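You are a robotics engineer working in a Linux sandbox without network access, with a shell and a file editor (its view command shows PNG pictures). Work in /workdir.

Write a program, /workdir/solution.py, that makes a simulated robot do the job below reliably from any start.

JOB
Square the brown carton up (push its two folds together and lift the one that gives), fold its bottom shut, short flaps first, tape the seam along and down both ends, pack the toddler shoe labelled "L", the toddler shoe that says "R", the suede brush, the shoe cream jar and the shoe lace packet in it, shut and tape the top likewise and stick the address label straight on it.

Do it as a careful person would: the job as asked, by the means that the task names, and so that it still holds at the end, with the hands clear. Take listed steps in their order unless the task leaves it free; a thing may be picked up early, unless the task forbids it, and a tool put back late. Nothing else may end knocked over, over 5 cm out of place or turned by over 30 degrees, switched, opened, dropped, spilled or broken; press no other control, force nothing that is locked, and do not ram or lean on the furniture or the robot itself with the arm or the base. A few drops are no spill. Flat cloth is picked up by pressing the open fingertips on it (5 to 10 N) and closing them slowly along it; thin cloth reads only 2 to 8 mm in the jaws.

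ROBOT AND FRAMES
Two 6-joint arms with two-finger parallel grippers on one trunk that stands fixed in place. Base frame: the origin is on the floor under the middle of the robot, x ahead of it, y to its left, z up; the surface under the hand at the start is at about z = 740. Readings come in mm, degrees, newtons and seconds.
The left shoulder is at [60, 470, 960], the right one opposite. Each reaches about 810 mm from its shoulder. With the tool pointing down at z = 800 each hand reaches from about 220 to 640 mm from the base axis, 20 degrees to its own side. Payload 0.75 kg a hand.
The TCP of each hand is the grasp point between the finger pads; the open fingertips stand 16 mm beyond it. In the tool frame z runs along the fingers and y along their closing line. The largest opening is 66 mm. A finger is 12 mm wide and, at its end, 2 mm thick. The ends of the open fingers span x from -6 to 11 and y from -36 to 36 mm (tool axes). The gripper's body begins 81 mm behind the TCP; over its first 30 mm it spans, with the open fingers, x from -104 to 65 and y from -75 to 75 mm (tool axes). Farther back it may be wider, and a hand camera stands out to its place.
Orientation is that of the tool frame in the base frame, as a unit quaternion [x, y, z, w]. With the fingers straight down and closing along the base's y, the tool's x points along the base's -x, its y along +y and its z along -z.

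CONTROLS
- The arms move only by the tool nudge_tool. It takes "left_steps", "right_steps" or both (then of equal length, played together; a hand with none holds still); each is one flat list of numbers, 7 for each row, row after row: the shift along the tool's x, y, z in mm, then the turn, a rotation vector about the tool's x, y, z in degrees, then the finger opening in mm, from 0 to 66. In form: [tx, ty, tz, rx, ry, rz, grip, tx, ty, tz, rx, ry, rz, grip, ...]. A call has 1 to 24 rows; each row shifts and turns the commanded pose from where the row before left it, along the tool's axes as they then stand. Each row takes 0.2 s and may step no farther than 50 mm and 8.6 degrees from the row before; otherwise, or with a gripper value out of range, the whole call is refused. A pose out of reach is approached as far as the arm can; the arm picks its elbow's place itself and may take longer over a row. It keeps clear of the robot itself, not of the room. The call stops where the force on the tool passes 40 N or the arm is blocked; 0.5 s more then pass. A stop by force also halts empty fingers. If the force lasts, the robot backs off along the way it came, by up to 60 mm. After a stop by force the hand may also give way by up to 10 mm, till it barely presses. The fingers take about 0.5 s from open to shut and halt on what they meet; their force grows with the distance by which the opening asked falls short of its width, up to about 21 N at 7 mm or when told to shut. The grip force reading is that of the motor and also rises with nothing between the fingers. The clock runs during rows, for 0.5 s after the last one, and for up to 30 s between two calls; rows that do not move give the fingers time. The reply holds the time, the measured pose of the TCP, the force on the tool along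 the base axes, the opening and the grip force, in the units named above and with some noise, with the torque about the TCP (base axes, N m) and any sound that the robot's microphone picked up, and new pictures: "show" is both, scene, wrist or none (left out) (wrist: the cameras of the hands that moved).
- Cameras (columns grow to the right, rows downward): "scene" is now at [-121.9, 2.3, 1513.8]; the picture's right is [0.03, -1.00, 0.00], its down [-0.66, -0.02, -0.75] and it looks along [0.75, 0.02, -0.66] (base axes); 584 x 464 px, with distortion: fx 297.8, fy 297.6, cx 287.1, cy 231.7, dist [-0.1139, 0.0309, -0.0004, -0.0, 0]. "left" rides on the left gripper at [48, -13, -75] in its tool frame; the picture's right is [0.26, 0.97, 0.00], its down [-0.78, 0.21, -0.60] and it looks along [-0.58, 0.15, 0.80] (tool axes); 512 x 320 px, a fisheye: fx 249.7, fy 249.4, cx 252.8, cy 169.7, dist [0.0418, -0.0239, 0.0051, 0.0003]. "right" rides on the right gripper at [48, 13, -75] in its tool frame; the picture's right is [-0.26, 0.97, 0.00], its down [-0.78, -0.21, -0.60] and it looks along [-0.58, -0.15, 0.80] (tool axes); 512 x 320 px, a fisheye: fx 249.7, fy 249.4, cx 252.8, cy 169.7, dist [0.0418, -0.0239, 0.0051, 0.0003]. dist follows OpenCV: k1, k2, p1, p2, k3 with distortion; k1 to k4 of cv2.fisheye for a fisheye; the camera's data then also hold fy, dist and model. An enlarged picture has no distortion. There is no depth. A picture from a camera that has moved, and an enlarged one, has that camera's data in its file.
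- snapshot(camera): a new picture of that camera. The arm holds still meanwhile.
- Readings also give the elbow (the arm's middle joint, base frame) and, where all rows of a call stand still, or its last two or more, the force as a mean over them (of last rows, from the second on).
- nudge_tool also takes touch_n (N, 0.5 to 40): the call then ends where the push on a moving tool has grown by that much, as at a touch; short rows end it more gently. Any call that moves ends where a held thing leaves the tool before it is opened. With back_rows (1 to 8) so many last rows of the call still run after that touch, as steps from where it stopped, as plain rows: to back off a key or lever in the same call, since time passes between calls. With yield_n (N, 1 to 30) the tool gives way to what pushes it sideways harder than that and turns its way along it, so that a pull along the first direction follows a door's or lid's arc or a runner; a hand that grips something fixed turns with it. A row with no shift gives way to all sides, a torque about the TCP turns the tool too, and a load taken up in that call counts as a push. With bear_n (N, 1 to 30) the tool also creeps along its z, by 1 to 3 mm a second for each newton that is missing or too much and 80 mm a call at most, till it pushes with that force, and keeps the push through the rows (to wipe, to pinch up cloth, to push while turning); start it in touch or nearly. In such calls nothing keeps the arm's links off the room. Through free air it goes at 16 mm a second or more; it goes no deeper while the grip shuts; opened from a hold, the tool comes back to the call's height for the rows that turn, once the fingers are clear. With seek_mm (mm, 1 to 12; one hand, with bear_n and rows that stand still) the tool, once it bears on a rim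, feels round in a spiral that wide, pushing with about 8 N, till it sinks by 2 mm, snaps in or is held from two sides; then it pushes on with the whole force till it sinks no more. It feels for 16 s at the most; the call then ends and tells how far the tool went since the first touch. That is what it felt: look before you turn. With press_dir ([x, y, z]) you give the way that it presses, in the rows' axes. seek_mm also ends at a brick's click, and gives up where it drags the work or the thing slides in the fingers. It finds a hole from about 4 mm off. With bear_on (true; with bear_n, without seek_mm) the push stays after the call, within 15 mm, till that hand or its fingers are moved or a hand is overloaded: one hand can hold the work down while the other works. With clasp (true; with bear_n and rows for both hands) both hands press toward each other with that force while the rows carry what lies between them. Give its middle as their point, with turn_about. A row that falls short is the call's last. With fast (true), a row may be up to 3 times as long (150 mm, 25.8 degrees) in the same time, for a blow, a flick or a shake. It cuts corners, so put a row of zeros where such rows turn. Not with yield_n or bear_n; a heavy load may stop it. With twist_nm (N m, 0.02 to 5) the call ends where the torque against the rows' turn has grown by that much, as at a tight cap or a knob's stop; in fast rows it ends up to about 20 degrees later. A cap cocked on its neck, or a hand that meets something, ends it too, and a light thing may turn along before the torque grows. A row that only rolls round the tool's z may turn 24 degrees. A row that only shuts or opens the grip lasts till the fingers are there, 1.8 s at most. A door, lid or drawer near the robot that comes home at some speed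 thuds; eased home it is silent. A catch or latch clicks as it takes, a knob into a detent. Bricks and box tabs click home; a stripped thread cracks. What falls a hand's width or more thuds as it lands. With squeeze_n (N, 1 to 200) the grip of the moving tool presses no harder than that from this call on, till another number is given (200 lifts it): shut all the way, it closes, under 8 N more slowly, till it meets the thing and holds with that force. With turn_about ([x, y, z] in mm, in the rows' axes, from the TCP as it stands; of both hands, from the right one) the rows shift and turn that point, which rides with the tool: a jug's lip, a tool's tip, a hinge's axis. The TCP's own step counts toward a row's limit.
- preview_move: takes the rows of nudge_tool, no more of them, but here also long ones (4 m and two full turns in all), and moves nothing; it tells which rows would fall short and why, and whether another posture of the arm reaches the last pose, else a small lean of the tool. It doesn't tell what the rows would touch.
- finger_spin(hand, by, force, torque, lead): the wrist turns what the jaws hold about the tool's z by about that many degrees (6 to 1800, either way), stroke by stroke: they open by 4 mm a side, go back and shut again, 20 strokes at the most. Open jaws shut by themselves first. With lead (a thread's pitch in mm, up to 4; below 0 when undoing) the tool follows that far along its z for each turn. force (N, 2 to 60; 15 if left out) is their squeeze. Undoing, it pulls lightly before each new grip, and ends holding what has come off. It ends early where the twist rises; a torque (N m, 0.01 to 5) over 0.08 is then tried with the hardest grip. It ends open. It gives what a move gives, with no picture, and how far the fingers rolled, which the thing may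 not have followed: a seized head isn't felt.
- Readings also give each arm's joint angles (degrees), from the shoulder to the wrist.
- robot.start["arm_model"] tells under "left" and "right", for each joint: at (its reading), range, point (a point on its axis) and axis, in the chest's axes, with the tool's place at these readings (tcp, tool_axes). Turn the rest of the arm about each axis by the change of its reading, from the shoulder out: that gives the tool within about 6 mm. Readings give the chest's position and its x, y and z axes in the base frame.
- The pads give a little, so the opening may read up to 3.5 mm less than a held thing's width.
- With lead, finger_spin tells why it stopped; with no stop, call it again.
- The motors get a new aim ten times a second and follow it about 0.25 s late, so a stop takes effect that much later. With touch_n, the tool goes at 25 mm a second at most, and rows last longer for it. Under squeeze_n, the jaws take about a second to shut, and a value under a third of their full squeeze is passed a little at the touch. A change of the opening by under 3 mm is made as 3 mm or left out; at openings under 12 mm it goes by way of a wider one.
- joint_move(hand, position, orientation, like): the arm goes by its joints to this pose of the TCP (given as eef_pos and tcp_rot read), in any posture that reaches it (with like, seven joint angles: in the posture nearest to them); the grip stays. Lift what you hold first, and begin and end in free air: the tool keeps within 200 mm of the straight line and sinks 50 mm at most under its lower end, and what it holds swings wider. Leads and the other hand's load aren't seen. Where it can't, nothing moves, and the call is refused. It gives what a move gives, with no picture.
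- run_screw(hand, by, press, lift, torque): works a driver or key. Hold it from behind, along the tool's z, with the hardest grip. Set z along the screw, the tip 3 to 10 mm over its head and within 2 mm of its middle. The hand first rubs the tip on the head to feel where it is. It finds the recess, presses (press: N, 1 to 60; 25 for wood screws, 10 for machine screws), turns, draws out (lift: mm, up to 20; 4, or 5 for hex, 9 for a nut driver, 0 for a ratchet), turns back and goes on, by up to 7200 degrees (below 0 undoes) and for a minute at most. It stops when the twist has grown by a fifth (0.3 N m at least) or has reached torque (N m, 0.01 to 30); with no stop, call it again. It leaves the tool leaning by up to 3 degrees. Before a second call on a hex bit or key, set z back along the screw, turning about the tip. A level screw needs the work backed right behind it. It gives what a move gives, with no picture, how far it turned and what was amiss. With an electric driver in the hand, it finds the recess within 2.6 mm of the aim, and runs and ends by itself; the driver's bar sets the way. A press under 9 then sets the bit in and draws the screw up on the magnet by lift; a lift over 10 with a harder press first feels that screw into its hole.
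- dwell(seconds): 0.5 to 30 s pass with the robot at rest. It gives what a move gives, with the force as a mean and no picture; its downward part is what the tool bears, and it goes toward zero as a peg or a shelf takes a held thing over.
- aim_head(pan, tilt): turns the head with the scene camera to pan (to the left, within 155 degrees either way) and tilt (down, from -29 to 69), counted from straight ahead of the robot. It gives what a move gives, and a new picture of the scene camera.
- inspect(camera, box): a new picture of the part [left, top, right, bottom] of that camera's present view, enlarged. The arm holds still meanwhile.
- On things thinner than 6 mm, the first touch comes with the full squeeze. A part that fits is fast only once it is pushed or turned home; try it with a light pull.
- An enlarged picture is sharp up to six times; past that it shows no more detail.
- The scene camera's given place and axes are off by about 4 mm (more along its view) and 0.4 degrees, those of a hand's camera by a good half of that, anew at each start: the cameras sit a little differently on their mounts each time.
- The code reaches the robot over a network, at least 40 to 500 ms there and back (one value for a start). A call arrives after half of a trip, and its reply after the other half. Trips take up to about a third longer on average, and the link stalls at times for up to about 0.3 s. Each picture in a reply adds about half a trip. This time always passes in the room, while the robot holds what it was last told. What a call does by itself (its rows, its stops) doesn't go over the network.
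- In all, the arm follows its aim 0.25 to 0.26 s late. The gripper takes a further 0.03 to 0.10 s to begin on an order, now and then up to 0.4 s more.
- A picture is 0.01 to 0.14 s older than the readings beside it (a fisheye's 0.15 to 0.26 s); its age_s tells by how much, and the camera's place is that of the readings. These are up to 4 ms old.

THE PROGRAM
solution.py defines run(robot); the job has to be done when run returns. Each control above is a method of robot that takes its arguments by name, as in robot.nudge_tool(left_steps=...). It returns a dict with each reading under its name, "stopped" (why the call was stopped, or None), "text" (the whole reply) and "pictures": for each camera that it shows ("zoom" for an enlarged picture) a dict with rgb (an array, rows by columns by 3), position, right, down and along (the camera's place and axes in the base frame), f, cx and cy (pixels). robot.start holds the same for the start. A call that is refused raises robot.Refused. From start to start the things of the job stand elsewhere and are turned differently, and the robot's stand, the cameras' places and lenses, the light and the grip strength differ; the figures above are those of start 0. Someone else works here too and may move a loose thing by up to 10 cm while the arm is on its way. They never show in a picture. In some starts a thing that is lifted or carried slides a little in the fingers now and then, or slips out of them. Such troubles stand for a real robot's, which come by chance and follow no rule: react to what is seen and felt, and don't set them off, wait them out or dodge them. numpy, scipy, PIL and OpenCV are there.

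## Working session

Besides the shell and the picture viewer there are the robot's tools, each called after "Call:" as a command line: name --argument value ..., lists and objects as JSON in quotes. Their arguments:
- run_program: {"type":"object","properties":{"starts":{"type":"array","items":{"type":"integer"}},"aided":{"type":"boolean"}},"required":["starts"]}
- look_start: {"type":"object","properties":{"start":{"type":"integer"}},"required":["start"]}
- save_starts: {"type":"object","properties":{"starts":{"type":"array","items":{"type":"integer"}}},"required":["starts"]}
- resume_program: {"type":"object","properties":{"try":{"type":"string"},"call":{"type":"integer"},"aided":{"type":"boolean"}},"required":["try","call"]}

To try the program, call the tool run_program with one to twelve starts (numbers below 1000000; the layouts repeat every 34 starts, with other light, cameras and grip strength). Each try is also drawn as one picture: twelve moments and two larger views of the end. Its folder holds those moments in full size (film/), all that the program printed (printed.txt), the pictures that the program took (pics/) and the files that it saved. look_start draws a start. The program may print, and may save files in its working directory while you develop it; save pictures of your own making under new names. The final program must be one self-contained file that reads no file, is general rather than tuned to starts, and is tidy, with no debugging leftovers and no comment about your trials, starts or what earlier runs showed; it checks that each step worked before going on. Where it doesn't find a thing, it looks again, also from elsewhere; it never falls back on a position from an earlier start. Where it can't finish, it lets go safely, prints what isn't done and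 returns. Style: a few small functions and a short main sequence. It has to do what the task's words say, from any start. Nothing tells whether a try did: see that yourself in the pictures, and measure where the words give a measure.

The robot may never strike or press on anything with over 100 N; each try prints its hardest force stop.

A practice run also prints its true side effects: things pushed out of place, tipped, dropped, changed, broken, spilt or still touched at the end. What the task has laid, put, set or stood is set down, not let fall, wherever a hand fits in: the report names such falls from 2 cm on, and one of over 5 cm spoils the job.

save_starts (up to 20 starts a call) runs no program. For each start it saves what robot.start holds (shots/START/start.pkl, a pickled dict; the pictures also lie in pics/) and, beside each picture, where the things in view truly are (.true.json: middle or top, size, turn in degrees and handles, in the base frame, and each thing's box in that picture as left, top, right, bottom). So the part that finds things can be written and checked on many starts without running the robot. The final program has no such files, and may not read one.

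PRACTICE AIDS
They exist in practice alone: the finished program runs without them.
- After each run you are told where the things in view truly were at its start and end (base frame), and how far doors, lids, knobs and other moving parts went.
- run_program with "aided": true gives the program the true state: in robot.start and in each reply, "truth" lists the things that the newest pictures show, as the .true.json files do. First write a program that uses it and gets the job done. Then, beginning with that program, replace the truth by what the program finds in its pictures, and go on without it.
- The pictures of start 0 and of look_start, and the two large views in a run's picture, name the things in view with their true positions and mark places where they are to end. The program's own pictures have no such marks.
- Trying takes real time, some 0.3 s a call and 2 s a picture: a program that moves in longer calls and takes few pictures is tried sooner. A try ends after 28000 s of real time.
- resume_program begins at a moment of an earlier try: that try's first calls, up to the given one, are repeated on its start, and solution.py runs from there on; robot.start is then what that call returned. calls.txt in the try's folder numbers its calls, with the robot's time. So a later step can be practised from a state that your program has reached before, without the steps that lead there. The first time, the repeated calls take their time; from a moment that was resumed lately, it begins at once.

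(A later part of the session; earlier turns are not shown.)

```bash
cd /workdir && cat dev/kin.py dev/base.py
```

```text
import numpy as np
import cv2
from scipy.spatial.transform import Rotation as Rot
from scipy.optimize import least_squares

TABLE = 740.0
UP = np.array([0.0, 0.0, 1.0])
JOINT_LIMITS = np.array([[-175, 175], [-104, 70], [2, 178], [-175, 175], [-105, 126], [-175, 175]], float)


def vec(*a):
    return np.array(a, float)


def unit(v):
    v = np.asarray(v, float)
    return v / np.linalg.norm(v)


def turn(axis, degrees):
    return Rot.from_rotvec(unit(axis) * np.radians(degrees)).as_matrix()


def rotvec(m):
    return Rot.from_matrix(m).as_rotvec(degrees=True)


def from_rotvec(v):
    return Rot.from_rotvec(np.asarray(v, float), degrees=True).as_matrix()


def axes(z, x=None, y=None):
    """Rotation matrix with the given z axis, and its x or y axis as near as may be to the one given."""
    z = unit(z)
    if x is None:
        x = np.cross(y, z)
    x = unit(np.asarray(x, float) - z * np.dot(x, z))
    return np.c_[x, np.cross(z, x), z]


def pose(p=(0, 0, 0), r=None):
    t = np.eye(4)
    t[:3, 3] = p
    if r is not None:
        t[:3, :3] = r
    return t


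def inv(t):
    return pose(-t[:3, :3].T @ t[:3, 3], t[:3, :3].T)


def at(t, p):
    return np.asarray(p, float) @ t[:3, :3].T + t[:3, 3]


def shifted(t, d):
    return pose(t[:3, 3] + d, t[:3, :3])


def blend(a, b, s):
    return pose(a[:3, 3] + s * (b[:3, 3] - a[:3, 3]), a[:3, :3] @ from_rotvec(s * rotvec(a[:3, :3].T @ b[:3, :3])))


UPPER, FORE, HAND, BEND = 305.9, 300.0, 200.0, 11.31


def shoulder(side):
    return vec(60, 470 * side, 960)


def arm_frames(side, q):
    """Frames after each joint, and the TCP last. side is 1 for the left arm and -1 for the right."""
    ry, rz = (lambda a: turn((0, 1, 0), a)), (lambda a: turn((0, 0, 1), a))
    f1 = pose(shoulder(side), rz(-side * q[0]))
    f2 = f1 @ pose(r=ry(q[1]))
    f3 = f2 @ pose(ry(BEND) @ vec(0, 0, UPPER), ry(q[2]))
    f4 = f3 @ pose(r=rz(-side * q[3]))
    f5 = f4 @ pose((0, 0, FORE), ry(q[4]))
    f6 = f5 @ pose(r=rz(-side * q[5]))
    return [f1, f2, f3, f4, f5, f6, f6 @ pose((0, 0, HAND))]


def arm_postures(side, t):
    """The joint angles (elbow up, wrist either way) that give the TCP pose t."""
    w = t[:3, 3] - HAND * t[:3, 2] - shoulder(side)
    d = np.linalg.norm(w)
    if not 100 < d < UPPER + FORE - 0.5:
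        return []
    q1 = -side * np.degrees(np.arctan2(w[1], w[0]))
    lean = np.degrees(np.arctan2(np.hypot(w[0], w[1]), w[2]) - np.arccos((UPPER ** 2 + d * d - FORE ** 2) / (2 * UPPER * d)))
    q3 = BEND + np.degrees(np.arccos((d * d - UPPER ** 2 - FORE ** 2) / (2 * UPPER * FORE)))
    q2 = lean - BEND
    m = (turn(UP, -side * q1) @ turn((0, 1, 0), q2 + q3)).T @ t[:3, :3]
    out = []
    for s in (1, -1):
        q5 = s * np.degrees(np.arccos(np.clip(m[2, 2], -1, 1)))
        q4 = -side * np.degrees(np.arctan2(s * m[1, 2], s * m[0, 2]))
        q6 = -side * np.degrees(np.arctan2(s * m[2, 1], -s * m[2, 0]))
        out.append(vec(q1, q2, q3, q4, q5, q6))
    return out


def joint_room(q):
    return float(np.min(np.minimum(q - JOINT_LIMITS[:, 0], JOINT_LIMITS[:, 1] - q)))


class View:
    """A picture with its camera's model."""

    def __init__(self, pic):
        self.rgb = np.ascontiguousarray(pic['rgb'])
        self.f = vec(pic['f'], pic.get('fy', pic['f']))
        self.c = vec(pic['cx'], pic['cy'])
        self.model = pic.get('model')
        self.dist = np.asarray(pic.get('dist', np.zeros(5)), float)
        r = Rot.from_matrix(np.c_[pic['right'], pic['down'], pic['along']]).as_matrix()
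        self.pose = pose(pic['position'], r)

    def project(self, points):
        p = at(inv(self.pose), np.atleast_2d(points))
        k = self.dist
        if self.model == 'fisheye':
            r = np.hypot(p[:, 0], p[:, 1]) + 1e-9
            a = np.arctan2(r, p[:, 2])
            b = np.minimum(a, 1.5) ** 2
            xy = p[:, :2] * (a * (1 + b * (k[0] + b * (k[1] + b * (k[2] + b * k[3])))) / r)[:, None]
        else:
            x, y = (p[:, :2] / np.maximum(p[:, 2:], 1e-3)).T
            r2 = np.minimum(x * x + y * y, 4)
            g = 1 + r2 * (k[0] + r2 * (k[1] + r2 * k[4]))
            xy = np.c_[x * g + 2 * k[2] * x * y + k[3] * (r2 + 2 * x * x), y * g + k[2] * (r2 + 2 * y * y) + 2 * k[3] * x * y]
        return xy * self.f + self.c

    def rays(self, pixels):
        d = (np.atleast_2d(np.asarray(pixels, float)) - self.c) / self.f
        k = self.dist
        if self.model == 'fisheye':
            rd = np.hypot(d[:, 0], d[:, 1]) + 1e-9
            a = rd.copy()
            for _ in range(8):
                b = a * a
                a = rd / (1 + b * (k[0] + b * (k[1] + b * (k[2] + b * k[3]))))
            v = np.c_[d * (np.sin(a) / rd)[:, None], np.cos(a)]
        else:
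            xy = cv2.undistortPoints(d[:, None], np.eye(3), k)[:, 0]
            v = np.c_[xy, np.ones(len(d))]
            v /= np.linalg.norm(v, axis=1)[:, None]
        return v @ self.pose[:3, :3].T

    def on_plane(self, pixels, z):
        v = self.rays(pixels)
        o = self.pose[:3, 3]
        return o + v * ((z - o[2]) / v[:, 2])[:, None]

    def flat(self, frame, xs, ys):
        """The picture as it falls on the xy plane of frame: rows follow xs and columns ys."""
        gx, gy = np.meshgrid(xs, ys, indexing='ij')
        uv = self.project(at(frame, np.c_[gx.ravel(), gy.ravel(), np.zeros(gx.size)])).astype(np.float32)
        return cv2.remap(self.rgb, uv[:, 0].reshape(gx.shape), uv[:, 1].reshape(gx.shape), cv2.INTER_LINEAR)


def path_postures(side, poses):
    """For each wrist posture, the joint angles along the poses and the least room to a limit on the way, best first."""
    all_qs = [arm_postures(side, t) for t in poses]
    if not all(all_qs):
        return []
    found = []
    for q in all_qs[0]:
        track = []
        for qs in all_qs:
            q = min((q + (c - q + 180) % 360 - 180 for c in qs), key=lambda c, q=q: np.abs(c - q).sum())
            track.append(q)
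        track = np.array(track)
        bent = min(track[:, 2].min() - 35, np.abs(track[:, 4]).min() - 5)
        jump = 70 - np.abs(np.diff(track, axis=0)).max() if len(track) > 1 else 70
        found.append((min(joint_room(track), bent, jump), track))
    return sorted(found, key=lambda f: -f[0])


def densely(poses, n=4):
    return [blend(a, b, s) for a, b in zip(poses, poses[1:]) for s in np.arange(n) / n] + [poses[-1]]


def room(side, poses):
    found = path_postures(side, poses)
    return found[0][0] if found else -99
import json, pickle, time
np.set_printoptions(precision=1, suppress=True, linewidth=200)
SIDE = {'left': 1, 'right': -1}


def log(*a):
    with open('log.txt', 'a') as f:
        print(*a, file=f)


HOME = vec(10, 0, 105, 0, 75, 0)


def torques(side, f, point, force):
    hinges = [-side * f[0][:3, 2], f[1][:3, 1], f[2][:3, 1], -side * f[3][:3, 2], f[4][:3, 1], -side * f[5][:3, 2]]
    return np.array([a @ np.cross(point - x[:3, 3], force) for a, x in zip(hinges, f)]) / 1000


class Arm:
    def __init__(self, hand, reply):
        self.hand, self.side = hand, SIDE[hand]
        self.zero, self.shift = np.zeros(6), np.zeros(3)
        self.grip = 66.0
        self.read(reply)
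        self.sent = self.raw
        self.q = self.joints.copy()
        self.aim = self.raw
        self.drag = np.zeros(6)
        self.trim = np.zeros(6)
        self.burden = np.zeros(4)

    def read(self, r):
        self.raw = pose(r[self.hand + '_eef_pos'], Rot.from_quat(r[self.hand + '_tcp_rot']).as_matrix())
        self.joints = np.delete(r[self.hand + '_joint angles'], 2)
        self.force, self.width = np.array(r[self.hand + '_contact_force']), r[self.hand + '_gripper_width']

    def true(self, q):
        return shifted(arm_frames(self.side, q + self.zero)[-1], self.shift)

    @property
    def tcp(self):
        return self.true(self.joints) @ inv(arm_frames(self.side, self.joints)[-1]) @ self.raw

    def solve(self, t, near=None):
        near = self.q if near is None else near
        qs = [q - self.zero for q in arm_postures(self.side, shifted(t, -self.shift))]
        qs = [near + (q - near + 180) % 360 - 180 for q in qs]
        return min(qs, key=lambda q: np.abs(q - near).sum()) if qs else None

    def lead(self, t):
        q = self.solve(t)
        if q is None or joint_room(q) < 0:
            raise RuntimeError(f'{self.hand} out of reach {t[:3,3]} {q}')
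        self.drag = np.clip(self.drag + (q - self.q) / 0.4, -1, 1)
        self.trim = self.trim * np.exp(-np.abs(q - self.q).max() / 15)
        self.q, self.aim = q, t
        f = arm_frames(self.side, q)
        load = sum(m * np.hypot(*(f[i][:2, 3] - f[0][:2, 3])) for i, m in ((2, 0.0085), (4, 0.0060), (6, 0.0045)))
        held = torques(self.side, f, at(f[6], self.burden[:3]), -UP * self.burden[3])
        load += held[1]
        band = vec(0.13, 0.58 + 0.09 * load, 0.42 + 0.15 * held[2], 0.05, 0.3, 0.15)
        bias = vec(0, -0.28 - 0.18 * load, -0.25, 0, -0.05, 0) - held * vec(0, 0.06, 0.25, 1.2, 1.1, 5.5)
        return arm_frames(self.side, q + bias + band * self.drag + self.trim)[-1]


class Rig:
    def __init__(self, robot, state=None):
        self.robot, self.last, self.calls = robot, robot.start, 0
        self.arm = {h: Arm(h, robot.start) for h in SIDE}
        self.mem = {}
        self.states = {}
        self.trace = []
        self.reply = robot.start
        if state:
            self.mem, self.calls = state['mem'], state['calls']
            for h in SIDE:
                self.arm[h].__dict__.update(state['arm'][h])
        self.L, self.R = self.arm['left'], self.arm['right']

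    def mark(self, name):
        if 'left_eef_pos' not in self.reply:
            self.call('dwell', seconds=0.5)
        self.states[name] = pickle.dumps(dict(arm={h: a.__dict__ for h, a in self.arm.items()}, mem=self.mem, calls=self.calls))
        pickle.dump(self.states, open('states.pkl', 'wb'))
        log('== mark', name, 'call', self.calls, 't', self.last['time_s'])

    def call(self, name, **kw):
        r = getattr(self.robot, name)(**kw)
        self.calls += 1
        if 'left_eef_pos' in r:
            self.last = r
            for a in self.arm.values():
                a.read(r)
        self.reply = r
        self.trace.append(dict(n=self.calls, name=name, arm={h: dict(a.__dict__, tcp=a.tcp) for h, a in self.arm.items()}, r={k: v for k, v in r.items() if k != 'pictures'}))
        return r

    def dump(self):
        pickle.dump(self.trace, open('trace.pkl', 'wb'))

    def say(self, hand, tag=''):
        a, r = self.arm[hand], self.last
        t = a.tcp
        extra = [l for l in r['text'].split('\n') if not l.startswith(('left', 'right', 'chest', 'head', 'time_s', 'stops so far', 'stopped in'))]
        log(f'#{self.calls} {tag} {hand[0]}', np.round(t[:3, 3]).astype(int), 'off', t[:3, 3] - a.aim[:3, 3], rotvec(t[:3, :3] @ a.aim[:3, :3].T), 'F', np.round(a.force).astype(int),
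            'w', a.width, 'q', np.round(a.joints).astype(int), *extra)

    def truth(self, word):
        return [t for t in self.reply.get('truth') or self.last.get('truth', []) if word in t['name']]

    def tell(self, *words):
        def one(t):
            n = t['name'].replace('brown carton', 'c')
            if 'now' in t:
                return ''.join(w[0] for w in n.split()[1:]).replace('bb', 'kb', 1 if 'back' in n else 0) + f"={t['now']:.0f}"
            return f"{n} {[int(x) for x in t.get('centre', t.get('top'))]} y{t['yaw']:.0f} t{t.get('tilt')}"
        log('   ', ' '.join(sorted(one(t) for w in words for t in self.truth(w))))

    def move(self, speed=150.0, spin=40.0, grip=None, rest=0, **kw):
        """Lead the hands through lists of poses."""
        paths = {h: kw.pop(h) for h in SIDE if h in kw}
        paths = {h: [p] if isinstance(p, np.ndarray) else list(p) for h, p in paths.items()}
        for h in paths:
            if grip is not None:
                self.arm[h].grip = grip.get(h, self.arm[h].grip) if isinstance(grip, dict) else grip
        steps, prev = [], {h: self.arm[h].aim for h in paths}
        for k in range(max(map(len, paths.values()))):
            goal = {h: p[min(k, len(p) - 1)] for h, p in paths.items()}
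            n = max(max(np.linalg.norm(goal[h][:3, 3] - prev[h][:3, 3]) / min(speed * 0.2, 35), np.linalg.norm(rotvec(prev[h][:3, :3].T @ goal[h][:3, :3])) / min(spin * 0.2, 6.5)) for h in paths)
            n = max(int(np.ceil(n - 1e-6)), 1)
            steps += [{h: blend(prev[h], goal[h], (i + 1) / n) for h in paths} for i in range(n)]
            prev = goal
        steps += [prev] * rest
        lines = []
        for s in steps:
            goal = {h: self.arm[h].lead(s[h]) for h in paths}
            gaps = [inv(self.arm[h].sent) @ goal[h] for h in paths]
            n = 1 + int(max(max(np.linalg.norm(d[:3, 3]) / 48, np.linalg.norm(rotvec(d[:3, :3])) / 8.4) for d in gaps))
            for i in range(n, 0, -1):
                line = {}
                for h in paths:
                    a = self.arm[h]
                    c = blend(a.sent, goal[h], 1 / i)
                    d, a.sent = inv(a.sent) @ c, c
                    line[h] = [round(float(x), 4) for x in (*d[:3, 3], *rotvec(d[:3, :3]), a.grip)]
                lines.append(line)
        for k in range(0, len(lines), 24):
            rows = {h + '_steps': [x for line in lines[k:k + 24] for x in line[h]] for h in paths}
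            r = self.call('nudge_tool', **rows, **kw)
            if r['stopped']:
                for h, a in self.arm.items():
                    a.sent = a.raw
                    if h in paths:
                        self.say(h, 'STOP ' + r['stopped'][:90])
                        a.aim, a.q = a.tcp, a.joints.copy()
                return r['stopped']

    def settle(self, *hands, tries=2, tol=1.5):
        for _ in range(tries):
            off = [h for h in hands if np.linalg.norm(self.arm[h].tcp[:3, 3] - self.arm[h].aim[:3, 3]) > tol]
            if not off:
                return
            for h in off:
                a = self.arm[h]
                a.trim = a.trim + 0.9 * (a.q - a.solve(a.tcp))
            self.move(**{h: self.arm[h].aim for h in off}, rest=1)

    def swing(self, hand, t, near=None):
        a = self.arm[hand]
        if near is not None:
            a.q = a.solve(t, np.asarray(near, float))
        a.trim = np.zeros(6)
        a.sent = a.lead(t)
        self.call('joint_move', hand=hand, position=a.sent[:3, 3].tolist(), orientation=Rot.from_matrix(a.sent[:3, :3]).as_quat().tolist(), like=[float(x) for x in np.insert(a.q, 2, 0)])

    def jaws(self, hand, width, rest=1, **kw):
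        self.move(**{hand: self.arm[hand].aim}, grip=width, rest=rest, **kw)

    def snap(self, cam):
        return View(self.call('snapshot', camera=cam)['pictures'][cam])

    def head(self, pan, tilt):
        self.scene = View(self.call('aim_head', pan=pan, tilt=tilt)['pictures']['scene'])
        self.mem['scene'] = {k: v for k, v in self.reply['pictures']['scene'].items() if k != 'rgb'}
        return self.scene

    def zoom(self, point, half, cam='scene', view=None):
        v = view or View(dict(self.mem['scene'], rgb=np.zeros((464, 584, 3), np.uint8)))
        u = v.project(point)[0]
        s = half * v.f[0] / np.linalg.norm(point - v.pose[:3, 3])
        h, w = v.rgb.shape[:2]
        s = min(s, h / 2 - 1)
        u = np.clip(u, [s * w / h, s], [w - s * w / h, h - s])
        return View(self.call('inspect', camera=cam, box=[int(u[0] - s * w / h), int(u[1] - s), int(u[0] + s * w / h), int(u[1] + s)])['pictures']['zoom'])


DOWN = axes(-UP, x=(-1, 0, 0))


def run(robot):
    g = Rig(robot, pickle.loads(STATE) if STATE else None)
    try:
        main(g)
    finally:
        g.mark('end')
        g.dump()
```

```bash
cd /workdir && cat dev/c12.py dev/p1.py
```

```text
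def begin(g):
    g.R.zero, g.R.shift = vec(.8,.3,-.1,-2.3,-1,1), vec(-3.3,1,.6)
    g.L.zero, g.L.shift = vec(-.5,.2,-.5,2.2,3,-1.4), vec(7.3,3.6,-.2)
    g.head(0,52)
def tool(tip,z,y=None,x=None):
    r=axes(z,x=x,y=y)
    return pose(np.asarray(tip,float)-16*r[:,2],r)
def lean(az,el):
    """direction pointing to azimuth az, el degrees below the level"""
    a,e=np.radians([az,el]); return vec(np.cos(a)*np.cos(e),np.sin(a)*np.cos(e),-np.sin(e))
def clasp_hand(s,psi,gap,point=(0,0,0),lean=35,flip=1):
    u=vec(np.sin(np.radians(psi)),0,np.cos(np.radians(psi))); l=np.radians(lean)
    return tool(vec(*point)+vec(0,s*(120+gap),0),-np.sin(l)*u-s*np.cos(l)*vec(0,1,0),x=-u*flip)
def go(g,hand,path,**kw):
    """joint move to the start of a path, in the posture that suits the whole path"""
    a=g.arm[hand]; p=path_postures(a.side,path)
    if not p: raise RuntimeError(f'{hand} no path {[(t[:3,3].round().tolist()) for t in path if not arm_postures(a.side,t)]}')
    p.sort(key=lambda f: np.abs(f[1][0]-a.q).max()+np.abs(f[1][:,3]).mean()+30*max(0,12-f[0]))
    log('   room',hand,[int(x[0]) for x in p],'from',a.q.round(),'to',p[0][1][0].round(),'end',p[0][1][-1].round())
    g.swing(hand,path[0],near=p[0][1][0])
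def walls(g): log('    ',[(x['name'][13:18],[int(c) for c in x['centre']],x.get('now')) for x in g.truth('wall')])

def note(g,*a):
    if isinstance(getattr(type(g.robot),'world',None),dict): g.robot.world['carton']=a
def point(tip, az, el, roll=0):
    r = turn(UP, az) @ turn((0, 1, 0), el - 90) @ DOWN @ turn(UP, roll)
    return pose(np.asarray(tip, float) - 16 * r[:, 2], r)

def flat_frame(x, y, yaw):
    return pose((x, y, TABLE), turn(UP, yaw))

def standing(x, y, yaw, z=137):
    return pose((x, y, TABLE + z), turn(UP, yaw))

def lying(F):
    return F @ pose((0, 0, 88.5), axes((-1, 0, 0), x=UP))

def back(t, d):
    return t @ pose((0, 0, -d))

def raised(t, d):
    return shifted(t, UP * d)

def yaw_of(t):
    return np.degrees(np.arctan2(t[1, 0], t[0, 0]))

def flap_tip(wall, a, r, along=0, off=6):
    d, h = (120, 47) if wall % 180 else (85, 50.5)
    s, c = np.sin(np.radians(a)), np.cos(np.radians(a))
    return turn(UP, wall) @ vec(d - r * s + off * c, along, h + r * c + off * s)

def flaps(g, tag=''):
    def one(t):
        n=t['name'][13:].replace(' flap','').replace('back','K').replace('front','F').replace('left','L').replace('right','R').replace(' bottom','b').replace(' top','t').replace(' wall','w')
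        return f"{n}={t['now']:.0f}" if 'now' in t else f"{n}{[int(x) for x in t.get('centre',t.get('top'))]} y{t['yaw']:.0f} t{t.get('tilt')}"
    log('    ',g.calls,tag,g.last['time_s'],' '.join(sorted(one(t) for t in g.truth('carton') if not (abs(t.get('now',9))<1 and 'top' in t['name']))))

def true_lying(g, guess):
    t = [t for t in g.truth('carton') if t['name'] == 'brown carton']
    return flat_frame(*t[0]['centre'][:2], t[0]['yaw'] + 90) if t else guess

def true_standing(g, guess):
    g.call('aim_head', pan=0, tilt=52); flaps(g)
    t = g.truth('carton inside')
    if not t: return guess
    yaw = yaw_of(guess)
    W = pose((*t[0]['top'][:2], guess[2, 3]), turn(UP, yaw + (t[0]['yaw'] + 90 - yaw + 90) % 180 - 90))
    note(g, W)
    return W

PINCH = pose((86.75, -20, 95), turn((1, 0, 0), -25)) @ pose((0, 0, 16), axes(-UP, x=(0, 1, 0)))

def stand(g, C, W):
    A = standing(W[0, 3] + 15, W[1, 3] + 30, 15)
    def K(s):
        k = blend(C, A, s)
        low = min(at(k, (x, y, z))[2] for x in (-88.5, 88.5) for z in (-137, 0) for y in (-123, 123))
        return raised(k, TABLE + min(200 * s, 20) - low)
    way = [K(s) @ PINCH for s in np.linspace(0.1, 1, 10)] + [raised(blend(A, W, s), 20) @ PINCH for s in np.linspace(0.2, 1, 5)]
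    T = C @ PINCH
    go(g, 'left', [shifted(back(T, 70), C[:3, 1] * 100 + UP * 110), back(T, 70), T] + way)
    g.move(left=back(T, 65), grip=40, rest=1); g.settle('left')
    g.move(left=T, rest=1); g.settle('left')
    g.jaws('left', 0, rest=2); g.say('left')
    g.move(left=way, speed=100, rest=1); g.settle('left')
    g.move(left=raised(W, -4) @ PINCH, speed=40, rest=2)
    g.jaws('left', 30, rest=2)
    g.move(left=[back(g.L.aim, 80), shifted(back(g.L.aim, 80), vec(0, 150, 30))])

def sink_shorts(g, W):
    def P(wall, a):
        return W @ point(flap_tip(wall, a, np.interp(a, [60, 140], [62, 50]), 20 if wall == 270 else -20, 5), 0, 68)
    for wall in (270, 90):
        arc = [P(wall, a) for a in range(36, 129, 9)]
        if wall == 270: go(g, 'right', [shifted(back(arc[0], 45), -W[:3, 0] * 40)] + arc)
        g.move(right=[back(arc[0], 30), arc[0]], grip=0); g.settle('right')
        g.move(right=arc, speed=50, rest=12, show='scene'); flaps(g, wall)
        g.move(right=[back(P(wall, 100), 30), back(P(wall, 60), 60)], speed=80, rest=1, show='scene'); flaps(g, 'free')
    g.move(right=shifted(back(g.R.aim, 30), -W[:3, 0] * 90))

def wedge(W, s, h, lean=0, t=-15):
    return W @ pose((t, s, 47 + h), turn((1, 0, 0), -lean)) @ point((0, 0, 0), 180, 75)

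def right_fold(W, a, press=14):
    return W @ point(flap_tip(180, a, 86.4, 82, 2) + UP * (8 - press), 25, np.interp(a, [15, 55, 95], [10, 24, 40])) @ pose((0, 0, 20))

def left_fold(W, a, press=14):
    return W @ point(flap_tip(0, a, 86.4, 45, 2) + UP * (8 - press), 190, np.interp(a, [15, 90], [10, 22]), 180) @ pose((0, 0, 20))

def fold_right_long(g, W):
    E = lambda a, p=14: right_fold(W, a, p)
    way = [wedge(W, 90, 150, 30), wedge(W, 10, 60, 14), wedge(W, 0, 15)]
    go(g, 'right', [raised(back(E(0), 90), 50), E(0, -15)] + [E(a) for a in range(0, 96, 10)])
    go(g, 'left', way + [wedge(W, 0, -35)])
    g.move(left=way, grip=66); g.settle('left')
    g.move(left=wedge(W, 0, -34), speed=30, rest=1, show='scene'); flaps(g, 'wedge')
    g.move(right=E(0, -15), grip=0); g.settle('right')
    g.move(right=[E(a) for a in (0, 5, 10, 15, 22, 30, 38, 45)], speed=35, rest=1, show='scene'); flaps(g, 45)
    g.jaws('left', 20, rest=2)
    g.move(left=way[::-1] + [shifted(way[0], W[:3, 0] * 200)])
    g.move(right=[E(a) for a in range(55, 96, 10)], speed=45, rest=5, show='scene'); flaps(g, 90)
    g.move(right=[E(70, -10), E(50, -30)], rest=2)

def fold_left_long(g, W):
    R = lambda a, dz=0: W @ point(flap_tip(180, a, 58, 45, 5) + UP * dz, 25, 45)
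    E = lambda a, p=14: left_fold(W, a, p)
    go(g, 'left', [raised(back(E(0), 90), 50), E(0, -15)] + [E(a) for a in range(0, 91, 10)])
    g.move(right=[raised(g.R.aim, 25), R(40, 45)]); g.settle('right')
    g.move(left=E(0, -15), right=R(40, 15), grip=0); g.settle('right', 'left'); g.say('right'); g.say('left')
    g.move(right=[R(a) for a in range(40, 91, 10)] + [R(90, -10)], speed=45, rest=1)
    g.move(left=[E(a) for a in (0, 5, 10, 15, 22, 30, 38, 45, 60, 75, 90)], speed=35, rest=1, show='scene'); g.say('left'); flaps(g)
    g.move(right=back(raised(g.R.aim, 40), 60), rest=1)

def on_gun(rho):
    return point((-45 + 12 * np.cos(np.radians(rho)), -15, -1 - 12 * np.sin(np.radians(rho))), 0, rho, 180)

def gun_at(W, s, h, phi, t=0):
    c, n = np.cos(np.radians(phi)), np.sin(np.radians(phi))
    x, y = vec(0, -n, -c), vec(0, -c, n)
    return W @ pose((t, s, 54 + h), np.c_[x, y, np.cross(x, y)]) @ pose((-142, 51.5, 1))

def gunrel(g):
    for t in g.truth('tape gun'):
        I = inv(g.R.tcp @ inv(g.mem['hold']))
        c, h = at(I, t['centre']), at(I, t['handles'][0])
        return c, c + 1.5 * (c - h + (-94, -17, 0))

def gun_way(G, W, H, yaw):
    nose = vec(148, -52, -29)
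    def tilted(a):
        k = pose(r=turn(UP, yaw * min(a / 16, 1))) @ G
        slide = k[:3, 0] * 230 * (np.cos(np.radians(a)) - 1)
        k = k @ pose(r=turn((0, 1, 0), a))
        return shifted(k, at(G, nose) + slide - at(k, nose)) @ H
    up = [tilted(a) for a in np.linspace(0, 56, 15)]
    end = gun_at(W, -185, 10, 12) @ H
    mid = blend(up[-1], end, 0.5)
    return up, [raised(up[-1], 25), raised(mid, 35), end]

def take_gun(g, G, W, rho=55):
    H = g.mem['hold'] = on_gun(rho)
    for yaw in (0, -10, -20, -30, -40):
        up, way = gun_way(G, W, H, yaw)
        r = room(-1, up + densely(way)); log('   yaw', yaw, r, path_postures(-1, up + densely(way))[0][1][::3].round().astype(int).tolist() if r > -99 else '')
        if r > 11: break
    T = up[0]
    go(g, 'right', [raised(back(T, 40), 60), T] + up + densely(way))
    g.move(right=raised(back(T, 40), 10), grip=45); g.settle('right')
    g.move(right=T, speed=60, rest=1); g.settle('right')
    g.jaws('right', 0, rest=2)
    g.move(right=up, speed=80, spin=25, rest=1, show='scene'); log('   gun', g.R.width, gunrel(g))
    g.R.burden = vec(*at(inv(H), (25, 0, -4)), 4)
    g.move(right=way, speed=100, spin=30, rest=1, show='scene'); log('   gun', g.R.width, gunrel(g))
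    nose = gunrel(g)[1] if abs(gunrel(g)[1][2]) < 60 else vec(0, 0, 0)
    g.mem['hold'] = on_gun(rho + nose[2] / 3.3)

def taper(g, W):
    T = lambda s, h, phi, t=0, skew=0: W @ pose((t, s, 54 + h), turn((0, 1, 0), skew)) @ gun_at(pose(), 0, -54, phi) @ g.mem['hold']
    def step(*keys, speed=30, rest=1):
        n = len(g.trace)
        g.move(right=[T(*k) for k in keys], speed=speed, spin=20, rest=rest, show='scene' if g.mem.get('show') else 'none')
        p = at(inv(W) @ g.R.tcp @ inv(g.mem['hold']), (142, -51.5, -1)) - (0, 0, 54)
        log('  #', g.calls, keys[-1], 'roller', p, 'dq', g.R.joints - g.R.q, 'w', g.R.width, 'q3', g.R.joints[2], gunrel(g)[1] if g.mem.get('show') else '', [t['r'].get('heard') for t in g.trace[n:]])
    return step

def tape(g, W):
    step = taper(g, W)
    look = lambda s, h=0: g.zoom(at(W, (0, s, 54 + h)), 90)
    step((-165, -50, 8), speed=80); g.settle('right')
    step((-98, -50, 8), rest=2)
    step((-98, -25, 8))
    step((-98, -2, 8))
    step((-98, 8, 10), (-85, -2, 14))
    step((-50, -2, 15))
    step((-15, -2, 16)); look(-70)
    L = lambda h: W @ point((55, -10, 54 + h), 185, 30, 180)
    g.move(left=[raised(g.L.aim, 35), L(25)]); g.move(left=L(-14), speed=40, rest=1)
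    step((30, -2, 18))
    step((75, -2, 20))
    step((110, -2, 20))
    step((128, 0, 30))
    step((148, 6, 45)); look(100)
    g.mark('corner')
    step((148, -10, 76))
    step((118, -14, 76))
    step((116, -28, 73))
    step((114, -42, 70)); look(120, -20)
    step((114, -50, 68)); look(120, -20)
    step((160, -50, 60))
    step((200, -45, 45))
    step((180, 30, 10), (60, 70, 10), speed=80); look(120, -20); flaps(g)
```

```bash
cd /workdir && cat dev/p2.py dev/m.py dev/j1.py dev/j3.py; cat tools/b.py tools/dry.py tools/col.py tools/l.sh tools/t.py
```

```text
def put_gun(g, G, W, yaw):
    H = g.mem['hold']
    up, way = gun_way(G, W, H, yaw)
    g.move(right=[raised(way[-1], 70), way[1], way[0]], speed=120, spin=35); g.settle('right')
    g.move(right=up[-1], speed=50)
    g.R.burden = np.zeros(4)
    g.move(right=up[::-1], speed=80, spin=25, rest=1, show='scene'); g.tell('gun')
    g.jaws('right', 45, rest=2)
    g.move(right=[raised(back(up[0], 40), 10), raised(back(up[0], 40), 100)], show='scene'); g.tell('gun')

def flip(g, W, goal, squeeze=12, low=28):
    def K(psi):
        k = blend(W, pose((*goal[:2, 3], W[2, 3]), goal[:3, :3]), np.interp(psi, [20, 140], [0, 1]))
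        return raised(k @ pose((0, 0, -low)), np.interp(psi, [0, 12, 40, 140, 168, 180], [0, 45, 72, 72, 30, 2 * low - 83 + 18]))
    def hand(side, psi, gap):
        if side < 0:
            return K(psi) @ point((-88.5 - gap, 0, 12), 0, 28)
        return K(psi) @ pose(r=turn((1, 0, 0), psi)) @ point((88.5 + gap, 0, 0), 180, np.interp(psi, [0, 90, 180], [17, 0, -13]), 180)
    both = lambda f: {h: f(s) for h, s in SIDE.items()}
    arc = [0, 4, 8, 12] + list(range(20, 165, 10)) + [168, 174, 180]
    for h, s in SIDE.items():
        go(g, h, [raised(hand(s, 0, 50), 130), hand(s, 0, 25)] + [hand(s, a, 0) for a in arc])
    g.move(**both(lambda s: hand(s, 0, 20)), grip={'left': 66, 'right': 0}, rest=1); g.settle(*SIDE)
    g.move(**both(lambda s: hand(s, 0, -squeeze)), speed=25, rest=1, show='scene'); g.say('left'); g.say('right'); flaps(g)
    for part in (arc[1:12], arc[12:]):
        g.move(**both(lambda s: [hand(s, a, -squeeze) for a in part]), speed=70, spin=30, show='scene'); g.say('left'); g.say('right'); flaps(g)
    g.move(**both(lambda s: raised(hand(s, 180, -squeeze), -20)), speed=30, rest=1, show='scene'); g.say('left'); g.say('right'); flaps(g)
    g.move(**both(lambda s: raised(hand(s, 180, 25), -16)), speed=30)
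    g.move(**both(lambda s: raised(hand(s, 180, 60), 160)), show='scene'); flaps(g)

def true_upright(g, guess):
    W = true_standing(g, guess)
    t = g.truth('carton inside')
    if not t:
        t = [t for t in g.truth('carton') if t['name'] == 'brown carton'][0]
        yaw = yaw_of(guess); yaw += (t['yaw'] + 90 - yaw + 90) % 180 - 90
        W = standing(*t['centre'][:2], yaw) @ pose((86.7, 0, 0))
    return standing(*W[:2, 3], yaw_of(W), 54)

GOODS = dict(shoe=(130, 56, 44), brush=(95, 34, 28), jar=(52, 52, 38), packet=(75, 40, 22))

def grasp(kind, lean):
    tip = dict(shoe=(-22, 0, 16), brush=(-14, 0, 8)).get(kind, (0, 0, 7))
    return point(tip, 0, 90 - lean)

def pack(g, W, kind, I, t, s, tilt, lean):
    _, w, h = GOODS[kind]
    turns = range(0, 360, 20) if kind == 'jar' else (0, 180)
    def score(c):
        T = I @ pose(r=turn(UP, c[0])) @ grasp(kind, c[1])
        return min(room(1, densely([T, raised(T, 70)])), 18) - abs(c[1] - lean) * 0.4
    c = max(((a, l) for a in turns for l in range(lean - 15, lean + 21, 5)), key=score); log(kind, c, score(c))
    T = I @ pose(r=turn(UP, c[0])) @ grasp(kind, c[1])
    lift = w / 2 * abs(np.sin(np.radians(tilt))) + 45 * abs(np.sin(np.radians(c[1] - lean)))
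    P = W @ pose((t, s, -47 + lift), turn((0, 1, 0), tilt) @ turn(UP, -90)) @ grasp(kind, lean)
    E = W @ pose((t / 3, s / 3, 165), turn((0, 1, 0), tilt / 3) @ turn(UP, -90)) @ grasp(kind, lean + 10)
    down = [E, raised(P, 95), P]
    go(g, 'left', densely([raised(T, 70), T]))
    g.move(left=raised(T, 55), grip=66, rest=1); g.settle('left'); g.snap('left')
    g.move(left=T, speed=80, rest=1); g.settle('left')
    g.jaws('left', 0, rest=2); g.say('left', kind)
    g.move(left=raised(T, 70), rest=1, show='wrist'); g.tell(kind)
    wide = g.L.width + 12
    S = pose(shoulder(1))
    go(g, 'left', [S @ pose(r=turn(UP, 35)) @ inv(S) @ d for d in densely(down)])
    go(g, 'left', densely(down))
    g.move(left=raised(P, 95), speed=100, rest=1); g.settle('left'); g.say('left'); g.snap('left')
    g.move(left=raised(P, 20), speed=100, rest=1); g.settle('left')
    g.move(left=P, speed=40, rest=1, show='scene'); g.say('left'); g.tell(kind)
    g.jaws('left', min(wide, 66), rest=2)
    g.move(left=down[1::-1], speed=120, show='scene'); g.tell(kind); flaps(g)
    go(g, 'left', [S @ pose(r=turn(UP, 35)) @ inv(S) @ E])

def true_item(g, word, k=0):
    t = g.truth(word)[k]
    return pose((*t['centre'][:2], TABLE), turn(UP, t['yaw']))

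def rake(g, kind, I, pull=110):
    l, w, h = GOODS[kind]
    d = I[:3, 3] - shoulder(1); az = np.degrees(np.arctan2(d[1], d[0])); u = turn(UP, az)[:, 0]
    depth = l / 2 * abs(u @ I[:3, 0]) + w / 2 * abs(u @ I[:3, 1])
    tip = I[:3, 3] + u * (depth + 22) + UP * 8
    for el in range(80, 30, -3):
        T = point(tip, az, el)
        if room(1, [T, raised(T, 60)]) > 8: break
    T = point(tip + u * h / np.tan(np.radians(el)) * 0.6, az, el - 4)
    log('rake el', el)
    go(g, 'left', [raised(T, 80), T])
    g.move(left=raised(T, 40), grip=50); g.settle('left')
    g.move(left=T, speed=50, rest=1); g.say('left')
    U = point(tip - u * pull, az, min(el + 22, 82))
    g.move(left=U, speed=70, rest=1, show='scene'); g.say('left'); g.tell(kind)
    g.move(left=[shifted(U, u * 8 + UP * 10), raised(U, 130)], show='scene'); g.tell(kind)

def push_shorts(g, W):
    def P(side, a):
        tip = flap_tip(90 * side % 360, a, 62, 0 if side > 0 else 20, 5)
        return W @ (point(tip, -95, 50, 180) if side > 0 else point(tip, 0, np.interp(a, [0, 60], [58, 68])))
    both = lambda f: {h: f(s) for h, s in SIDE.items()}
    arc = list(range(-16, 65, 10))
    for h, s in SIDE.items():
        go(g, h, [raised(P(s, -20), 60)] + [P(s, a) for a in arc])
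    g.move(**both(lambda s: P(s, -20)), grip=0, rest=1); g.settle(*SIDE)
    g.move(**both(lambda s: [P(s, a) for a in arc]), speed=40, rest=3, show='scene'); flaps(g, 'a'); g.say('left'); g.say('right')
    g.move(left=[back(P(1, 40), 50), shifted(back(P(1, 40), 70), W[:3, 0] * 150)], speed=120, show='scene'); flaps(g, 'free')
    def Q(wall, a):
        return W @ point(flap_tip(wall, a, np.interp(a, [60, 140], [62, 50]), 20 if wall == 270 else -20, 5), 0, 68)
    for wall in (270, 90):
        arc = [Q(wall, a) for a in range(64 if wall == 270 else 19, 125, 10)] + [Q(wall, 124)]
        if wall == 90:
            g.move(right=[back(arc[0], 45), arc[0]], grip=0); g.settle('right')
        g.move(right=arc, speed=50, rest=12, show='scene'); flaps(g, wall); g.say('right')
        g.move(right=[back(Q(wall, 100), 30), back(Q(wall, 60), 70)], speed=80, rest=1, show='scene'); flaps(g, 'free')
    g.move(right=shifted(back(g.R.aim, 30), -W[:3, 0] * 90))

def on_label(az=45, el=8, roll=90):
    return point((-37, -17, 0), az, el, roll)

def take_label(g, A, W):
    H = on_label(roll=g.mem.get('roll', 90))
    T = A @ H
    go(g, 'right', [raised(back(T, 60), 90), back(T, 50), T, raised(back(T, 30), 60)])
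    g.move(right=back(T, 50), grip=26, rest=1); g.settle('right'); g.snap('right')
    g.move(right=T, speed=50, rest=1); g.settle('right'); g.snap('right'); g.say('right')
    g.jaws('right', 0, rest=2, show='both'); g.say('right'); g.tell('label')
    g.move(right=shifted(T, -A[:3, 0] * 25 + UP * 6), speed=25, rest=1, show='both'); g.say('right'); g.tell('label')
    g.move(right=shifted(T, -A[:3, 0] * 50 + UP * 60), speed=50, rest=1, show='both'); g.say('right'); g.tell('label'); log(g.truth('address'))
    g.zoom(at(g.R.tcp @ inv(H), (0, 0, 0)), 90)
    return H
def lab(g, W, tag=''):
    for t in g.truth('address'): log('   label', tag, at(inv(W), t['centre']), t['yaw'] + 180 - yaw_of(W), t['tilt'], t['foot_top_z'], g.reply.get('heard'))
def main(g):
    W = standing(373, 10, 61.5, 52)
    B = W @ pose((-44, 0, 54), turn(UP, -90))
    def P(h, dx, pitch):
        return B @ pose((-37 + dx, -17, h), turn((0, 1, 0), pitch)) @ point((0, 0, 0), 45, 0, 90)
    look = lambda: g.zoom(at(B, (0, 0, 10)), 75)
    g.head(0, 52)
    g.move(right=P(62, 8, 10), rest=1, show='scene'); g.settle('right'); lab(g, W); look()
    g.move(right=P(44, 8, 10), speed=30, rest=1, show='scene'); lab(g, W)
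    g.move(right=P(25, 3, 12), speed=30, rest=1, show='scene'); lab(g, W); look()
    g.move(right=P(8, 0, 14), speed=30, rest=1, show='scene'); lab(g, W); g.say('right'); look()
    L = lambda x, h: B @ point((x, 0, h), -35, 55, 0)
    go(g, 'left', [L(25, 90), L(25, 0), L(-45, 0)])
    g.move(left=L(25, 15), grip=0); g.settle('left')
    g.move(left=L(25, -7), speed=30, rest=2, show='scene'); lab(g, W); g.say('left'); look()
    g.mark('pinned')
    g.jaws('right', 14, rest=2, show='scene'); lab(g, W); look()
    g.move(right=back(P(12, 0, 14), 45), speed=30, rest=1, show='scene'); lab(g, W); g.say('right'); look()
    g.move(right=raised(back(P(12, 0, 14), 100), 60))
    g.move(left=[L(50, -6), L(-50, -6)], speed=40, rest=1, show='scene'); lab(g, W); g.say('left')
    g.move(left=[L(-50, 40), L(-50, 120)], rest=1, show='scene'); lab(g, W); look()
def point(tip, az, el, roll=0):
    r = turn(UP, az) @ turn((0, 1, 0), el - 90) @ DOWN @ turn(UP, roll)
    return pose(np.asarray(tip, float) - 16 * r[:, 2], r)

def flat_frame(x, y, yaw):
    return pose((x, y, TABLE), turn(UP, yaw))

def back(t, d):
    return t @ pose((0, 0, -d))

def square(g, F):
    stop = F @ point((-15, 122, -2), -90, 62, -90)
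    def fold(a, gap=0):
        c, s = np.cos(np.radians(a)), np.sin(np.radians(a))
        return F @ point((-15, -116 - 170 * c - gap, max(172 * s - 4, 7)), 90 - 40 * s, 68 - 20 * s, 90 - 40 * s)
    arc = [fold(a) for a in range(4, 81, 4)]
    go(g, 'left', [shifted(stop, UP * 200), stop])
    go(g, 'right', [shifted(fold(0, 14), UP * 200), fold(0, 14)] + arc)
    out = at(F, (0, 8, 0)) - F[:3, 3]
    g.move(left=shifted(stop, out + UP * 25), right=shifted(fold(0, 16), UP * 20), grip=0); g.settle('left', 'right')
    g.move(left=shifted(stop, out), right=fold(0, 16), speed=30, rest=1); g.settle('right'); g.say('left')
    g.move(left=stop, right=fold(0, -2), speed=20, rest=1); g.say('left'); g.say('right'); g.tell('wall')
    for k in range(4):
        g.move(right=arc[k+1], speed=40, rest=1); g.say('left'); g.say('right'); walls(g)
    g.move(right=arc[5:], speed=70, rest=1); g.say('left'); g.say('right'); g.tell('carton')
    top = lambda y, z: F @ point((0, y, z), -60, 62)
    g.move(left=[shifted(stop, 4 * out + UP * 40), shifted(stop, 9 * out + UP * 150), F @ point((0, 150, 240), -75, 62, -45), top(-20, 220)], grip=0); g.settle('left'); g.tell('carton')
    g.move(left=top(-20, 163), speed=30, rest=1); g.say('left'); g.tell('carton')
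    g.move(left=top(22, 165), right=[fold(85), fold(88)], speed=40, rest=1); g.say('left'); g.tell('carton')
    return F @ pose((0, 0, 88.5), axes((-1, 0, 0), x=UP))

def flaps(g,tag=''):
    def one(t):
        n=t['name'][13:].replace(' flap','').replace('back','K').replace('front','F').replace('left','L').replace('right','R').replace(' bottom','b').replace(' top','t').replace(' wall','w')
        return f"{n}={t['now']:.0f}" if 'now' in t else f"{n}{[int(x) for x in t.get('centre',t.get('top'))]} y{t['yaw']:.0f} t{t.get('tilt')}"
    log('    ',tag,g.last['time_s'],' '.join(sorted(one(t) for t in g.truth('carton') if not (abs(t.get('now',9))<1 and 'top' in t['name']))))

def true_lying(g, guess):
    t = [t for t in g.truth('carton') if t['name'] == 'brown carton']
    return flat_frame(*t[0]['centre'][:2], t[0]['yaw'] + 90) if t else guess

def true_standing(g, guess):
    g.call('aim_head', pan=0, tilt=52); flaps(g)
    t = g.truth('carton inside')
    if not t: return guess
    yaw = np.degrees(np.arctan2(guess[1, 0], guess[0, 0]))
    return pose((*t[0]['top'][:2], guess[2, 3]), turn(UP, yaw + (t[0]['yaw'] + 90 - yaw + 90) % 180 - 90))

def lying(F):
    return F @ pose((0, 0, 88.5), axes((-1, 0, 0), x=UP))

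def fold_lying(g, F, hand):
    s, C = SIDE[hand], lying(F)
    def P(a):
        return pose(flap_tip(C, 90 * s, a, np.interp(a, [30, 105], [66, 56]), 0)[:3, 3], F[:3, :3]) @ point((0, 0, 0), -s * np.interp(a, [0, 105], [70, 42]), 24)
    arc = [P(a) for a in range(-15, 106, 10)]
    away = C[:3, 1] * 50 * s
    go(g, hand, [shifted(arc[0], away + UP * 30)] + arc)
    g.move(**{hand: arc[0]}, grip=0); g.settle(hand)
    g.move(**{hand: arc}, speed=40, rest=1, show='scene'); g.say(hand); flaps(g)
    g.settle(hand, tries=1); g.snap('scene'); g.say(hand); flaps(g)
    g.move(**{hand: [P(60), P(10), shifted(P(0), away * 2 + UP * 140)]}, rest=1, show='scene'); flaps(g)

def press_top(F, hand, y, z):
    return F @ point((0, y, z), -60 * SIDE[hand], 62, -90)

"""b.py exp.py [run mark]: build solution.py from the dev parts"""
import sys,pickle,glob,os,io
parts=['dev/kin.py','dev/base.py']+[p for p in sys.argv[1].split(',')]
src='\n'.join(open('/workdir/'+p).read() for p in parts)
st=None
if len(sys.argv)>2:
    d=glob.glob('/workdir/runs/%03d_*'%int(sys.argv[2]))[0]
    S=pickle.load(open(d+'/states.pkl','rb')); st=S[sys.argv[3]]
    class U(pickle.Unpickler):
        def find_class(s,m,n):
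            try: return super().find_class(m,n)
            except Exception: return type(n,(),{})
    n=U(io.BytesIO(st)).load()['calls']; print(os.path.basename(d),'call',n)
open('/workdir/solution.py','w').write(src+'\nSTATE = %r\n'%st)
compile(src,'s','exec')
os.system('python3 /workdir/tools/dry.py '+(f'{sys.argv[2]} {n}' if st else ''))
"""dry.py [run call]: run solution.py on a purely kinematic robot (reach check)"""
import sys,os,runpy,tempfile,pickle,copy
sys.path.insert(0,'/workdir/tools')
from t import *
import col
class Fake:
    class Refused(Exception): pass
    def __init__(s,start):
        s.start=start; s.r=copy.deepcopy({k:v for k,v in start.items() if k!='pictures'}); s.pics=pickle.load(open('/workdir/shots/12/start.pkl','rb'))['pictures']
        s.T={h:pose(start[h+'_eef_pos'],Rot.from_quat(start[h+'_tcp_rot']).as_matrix()) for h in ('left','right')}
    def set(s,h,T,near=None):
        side=1 if h=='left' else -1
        near=np.delete(s.r[h+'_joint angles'] if near is None else near,2)
        qs=[near+(q-near+180)%360-180 for q in arm_postures(side,T)]
        s.T[h]=T
        if not qs: print('UNREACHABLE',h,T[:3,3]); return
        q=min(qs,key=lambda q:abs(q-near).sum())
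        if np.abs(q-near).max()>20: print('JUMP',h,near,q)
        s.r[h+'_joint angles']=list(np.insert(q,2,0)); s.r[h+'_eef_pos']=list(T[:3,3]); s.r[h+'_tcp_rot']=list(Rot.from_matrix(T[:3,:3]).as_quat())
    def out(s,**k):
        s.r['stopped']=None; s.r['text']=''
        return dict(copy.deepcopy(s.r),pictures=dict(s.pics,zoom=s.pics['scene']))
    def nudge_tool(s,**k):
        for h in ('left','right'):
            rows=np.reshape(k.get(h+'_steps',[]),(-1,7))
            for r in rows:
                assert np.linalg.norm(r[:3])<=50 and np.linalg.norm(r[3:6])<=8.6,('ROW',h,r)
                s.set(h,s.T[h]@pose(r[:3],from_rotvec(r[3:6]))); s.r[h+'_gripper_width']=r[6]
        s.pair()
        s.r['time_s']+=0.5+0.2*max(len(k.get(h+'_steps',[])) for h in ('left','right'))/7
        return s.out()
    world={}
    def pair(s):
        T=s.T['left']
        if np.linalg.norm(T[:3,3]-s.T['right'][:3,3])>420: return
        B={n:col.slab(T,P.min(0),P.max(0)) for n,P in col.gripper(s.r['left_gripper_width']).items()}
        n=col.near(s.T['right'],s.r['right_gripper_width'],B,20)
        if n: print('HANDS',T[:3,3].round(),s.T['right'][:3,3].round(),n[:3])
    def joint_move(s,hand,position,orientation,like):
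        side=1 if hand=='left' else -1
        a,b=np.delete(s.r[hand+'_joint angles'],2),np.delete(like,2); worst={}
        B=dict(col.room(),**(col.carton(*s.world['carton']) if 'carton' in s.world else {}))
        o='left' if side<0 else 'right'
        B['other']=col.slab(s.T[o],vec(-105,-75,-225),vec(65,75,-60))
        for u in np.linspace(0,1,15):
            T=arm_frames(side,a+u*(b-a))[-1]
            for d,n,k in col.near(T,s.r[hand+'_gripper_width'],B,30):
                if d<worst.get(k[:4],(99,))[0]: worst[k[:4]]=(d,n,round(u,1))
        if worst: print('SWEEP',hand,np.round(position),worst)
        s.set(hand,pose(position,Rot.from_quat(orientation).as_matrix()),like); s.r['time_s']+=3; return s.out()
    def __getattr__(s,n): return lambda **k: s.out()
ns=runpy.run_path('/workdir/solution.py')
if len(sys.argv)>2:
    start=[t for t in trace(int(sys.argv[1])) if t['n']==int(sys.argv[2])][0]['r']
else:
    start=pickle.load(open('/workdir/shots/%s/start.pkl'%(sys.argv[1] if len(sys.argv)>1 else 12),'rb'))
os.chdir(tempfile.mkdtemp())
try: ns['run'](Fake(start)); print('dry ok')
except Exception as e:
    import traceback; tb=traceback.extract_tb(e.__traceback__); print('DRY FAIL',repr(e),[ (f.lineno,f.line[:100]) for f in tb if 'solution' in f.filename][1:3])
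L=open('log.txt').read()
print(L if os.environ.get('V') else ' '.join(l.strip() for l in L.split('\n') if 'room' in l))
"""gripper point cloud against boxes"""
import sys; sys.path.insert(0,'/workdir/tools')
from t import *
def _box(x,y,z,step=6):
    g=[np.linspace(a,b,max(2,int((b-a)/step)+1)) for a,b in (x,y,z)]
    P=np.stack(np.meshgrid(*g,indexing='ij'),-1).reshape(-1,3)
    m=np.zeros(len(P),bool)
    for i,(a,b) in enumerate((x,y,z)): m|=(P[:,i]==a)|(P[:,i]==b)
    return P[m]
_C={}
def gripper(w):
    w=round(w)
    if w in _C: return _C[w]
    f=[]
    for z in np.arange(4,-82,-4.):
        s=min((16-z)/81,1)
        for sy in (1,-1):
            for x in np.linspace(-1,1,5)*(6+16*s):
                for y in (w/2+7*s*0,w/2+2+26*s): f.append((x,sy*y,z))
    _C[w]=dict(finger=np.array(f),rail=_box((-22,22),(-75,75),(-108,-81)),cam=_box((20,65),(-26,26),(-100,-70)),d405=_box((-105,-20),(-23,23),(-150,-98)),motor=_box((-28,28),(-32,32),(-225,-108),10))
    return _C[w]
def slab(T,lo,hi): 
    lo,hi=np.minimum(lo,hi),np.maximum(lo,hi); return (T@pose((lo+hi)/2),(hi-lo)/2)
def carton(C,up=None,down=None):
    """boxes of a square carton; up/down: dict of flap angles by '+x','-x','+y','-y'"""
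    B={}
    for n,az,d,half,ln,hz in (('+x',0,85,117.5,86.4,50.5),('+y',90,120,82,82.5,47),('-x',180,85,117.5,86.4,50.5),('-y',270,120,82,82.5,47)):
        W=C@pose(r=turn(UP,az))@pose((d,0,0))
        B['wall'+n]=slab(W,vec(0,-half-2.5,-50.5),vec(3.5,half+2.5,50.5))
        for s,A,tag in ((1,up,'up'),(-1,down,'dn')):
            a=(A or {}).get(n,0)
            if a is None: continue
            B[tag+n]=slab(W@pose((0,0,s*hz),turn((0,1,0),-s*a)),vec(0,-half,0),vec(3.5,half,s*ln))
    return B
def room(): return dict(table=slab(pose(),vec(245,-600,700),vec(930,560,740)),stand=slab(pose(),vec(-300,-620,700),vec(195,620,833)))
def dist(P,box):
    q=np.abs(at(inv(box[0]),P))-box[1]
    return float((np.linalg.norm(np.maximum(q,0),axis=1)+np.minimum(q.max(1),0)).min())
def near(T,w,B,lim=15):
    out=[]
    for n,P in gripper(w).items():
        P=at(T,P)
        for b,box in B.items():
            d=dist(P,box)
            if d<lim: out.append((round(d),n,b))
    return sorted(out)
def point(tip, az, el, roll=0):
    r = turn(UP, az) @ turn((0, 1, 0), el - 90) @ axes(-UP, x=(-1, 0, 0)) @ turn(UP, roll)
    return pose(np.asarray(tip, float) - 16 * r[:, 2], r)
#!/bin/bash
# l.sh [cols scale pattern]: log and montage of the last run
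cd /workdir; d=$(ls -d runs/* | sort -t/ -k2 -n | tail -1); echo $d; date +%T; cut -c1-260 $d/log.txt 2>/dev/null
rm -f v/a.png
if [ -n "$1" ]; then python3 tools/mont.py v/a.png $1 $2 $(ls $d/pics/*${3}.png | grep -v /000_) 2>/dev/null; fi
import sys,json,pickle,glob,os
sys.path.insert(0,'/workdir/dev')
from kin import *
from PIL import Image
np.set_printoptions(precision=1,suppress=True,linewidth=160)
def load(path):
    path=path.replace('.png','').replace('.json','')
    d=json.load(open(path+'.json')); d['rgb']=np.array(Image.open(path+'.png').convert('RGB'))
    return View(d)
def last(k=-1): return sorted(glob.glob('/workdir/runs/*'),key=lambda s:int(os.path.basename(s).split('_')[0]))[k]
def save(a,n='a'): Image.fromarray(a).save(f'/workdir/v/{n}.png')
class _U(pickle.Unpickler):
    def find_class(s,m,n):
        try: return super().find_class(m,n)
        except Exception: return type(n,(),{})
def run_dir(n): return glob.glob('/workdir/runs/%03d_*'%n)[0]
def trace(n): return _U(open(run_dir(n)+'/trace.pkl','rb')).load()
def pic(n,k): return load(glob.glob(run_dir(n)+'/pics/%03d_*.png'%k)[0])
def grid(im,xs,ys,step=20,col=(0,255,255)):
    im=im.copy(); ov=im.copy()
    for i,x in enumerate(xs):
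        if abs(x/step-round(x/step))<1e-6: cv2.line(ov,(0,i),(im.shape[1],i),col,1); cv2.putText(im,str(int(round(x))),(0,i-2),0,0.35,(255,255,0))
    for j,y in enumerate(ys):
        if abs(y/step-round(y/step))<1e-6: cv2.line(ov,(j,0),(j,im.shape[0]),col,1); cv2.putText(im,str(int(round(y))),(j+2,10),0,0.35,(255,255,0))
    return cv2.addWeighted(im,0.75,ov,0.25,0)
```

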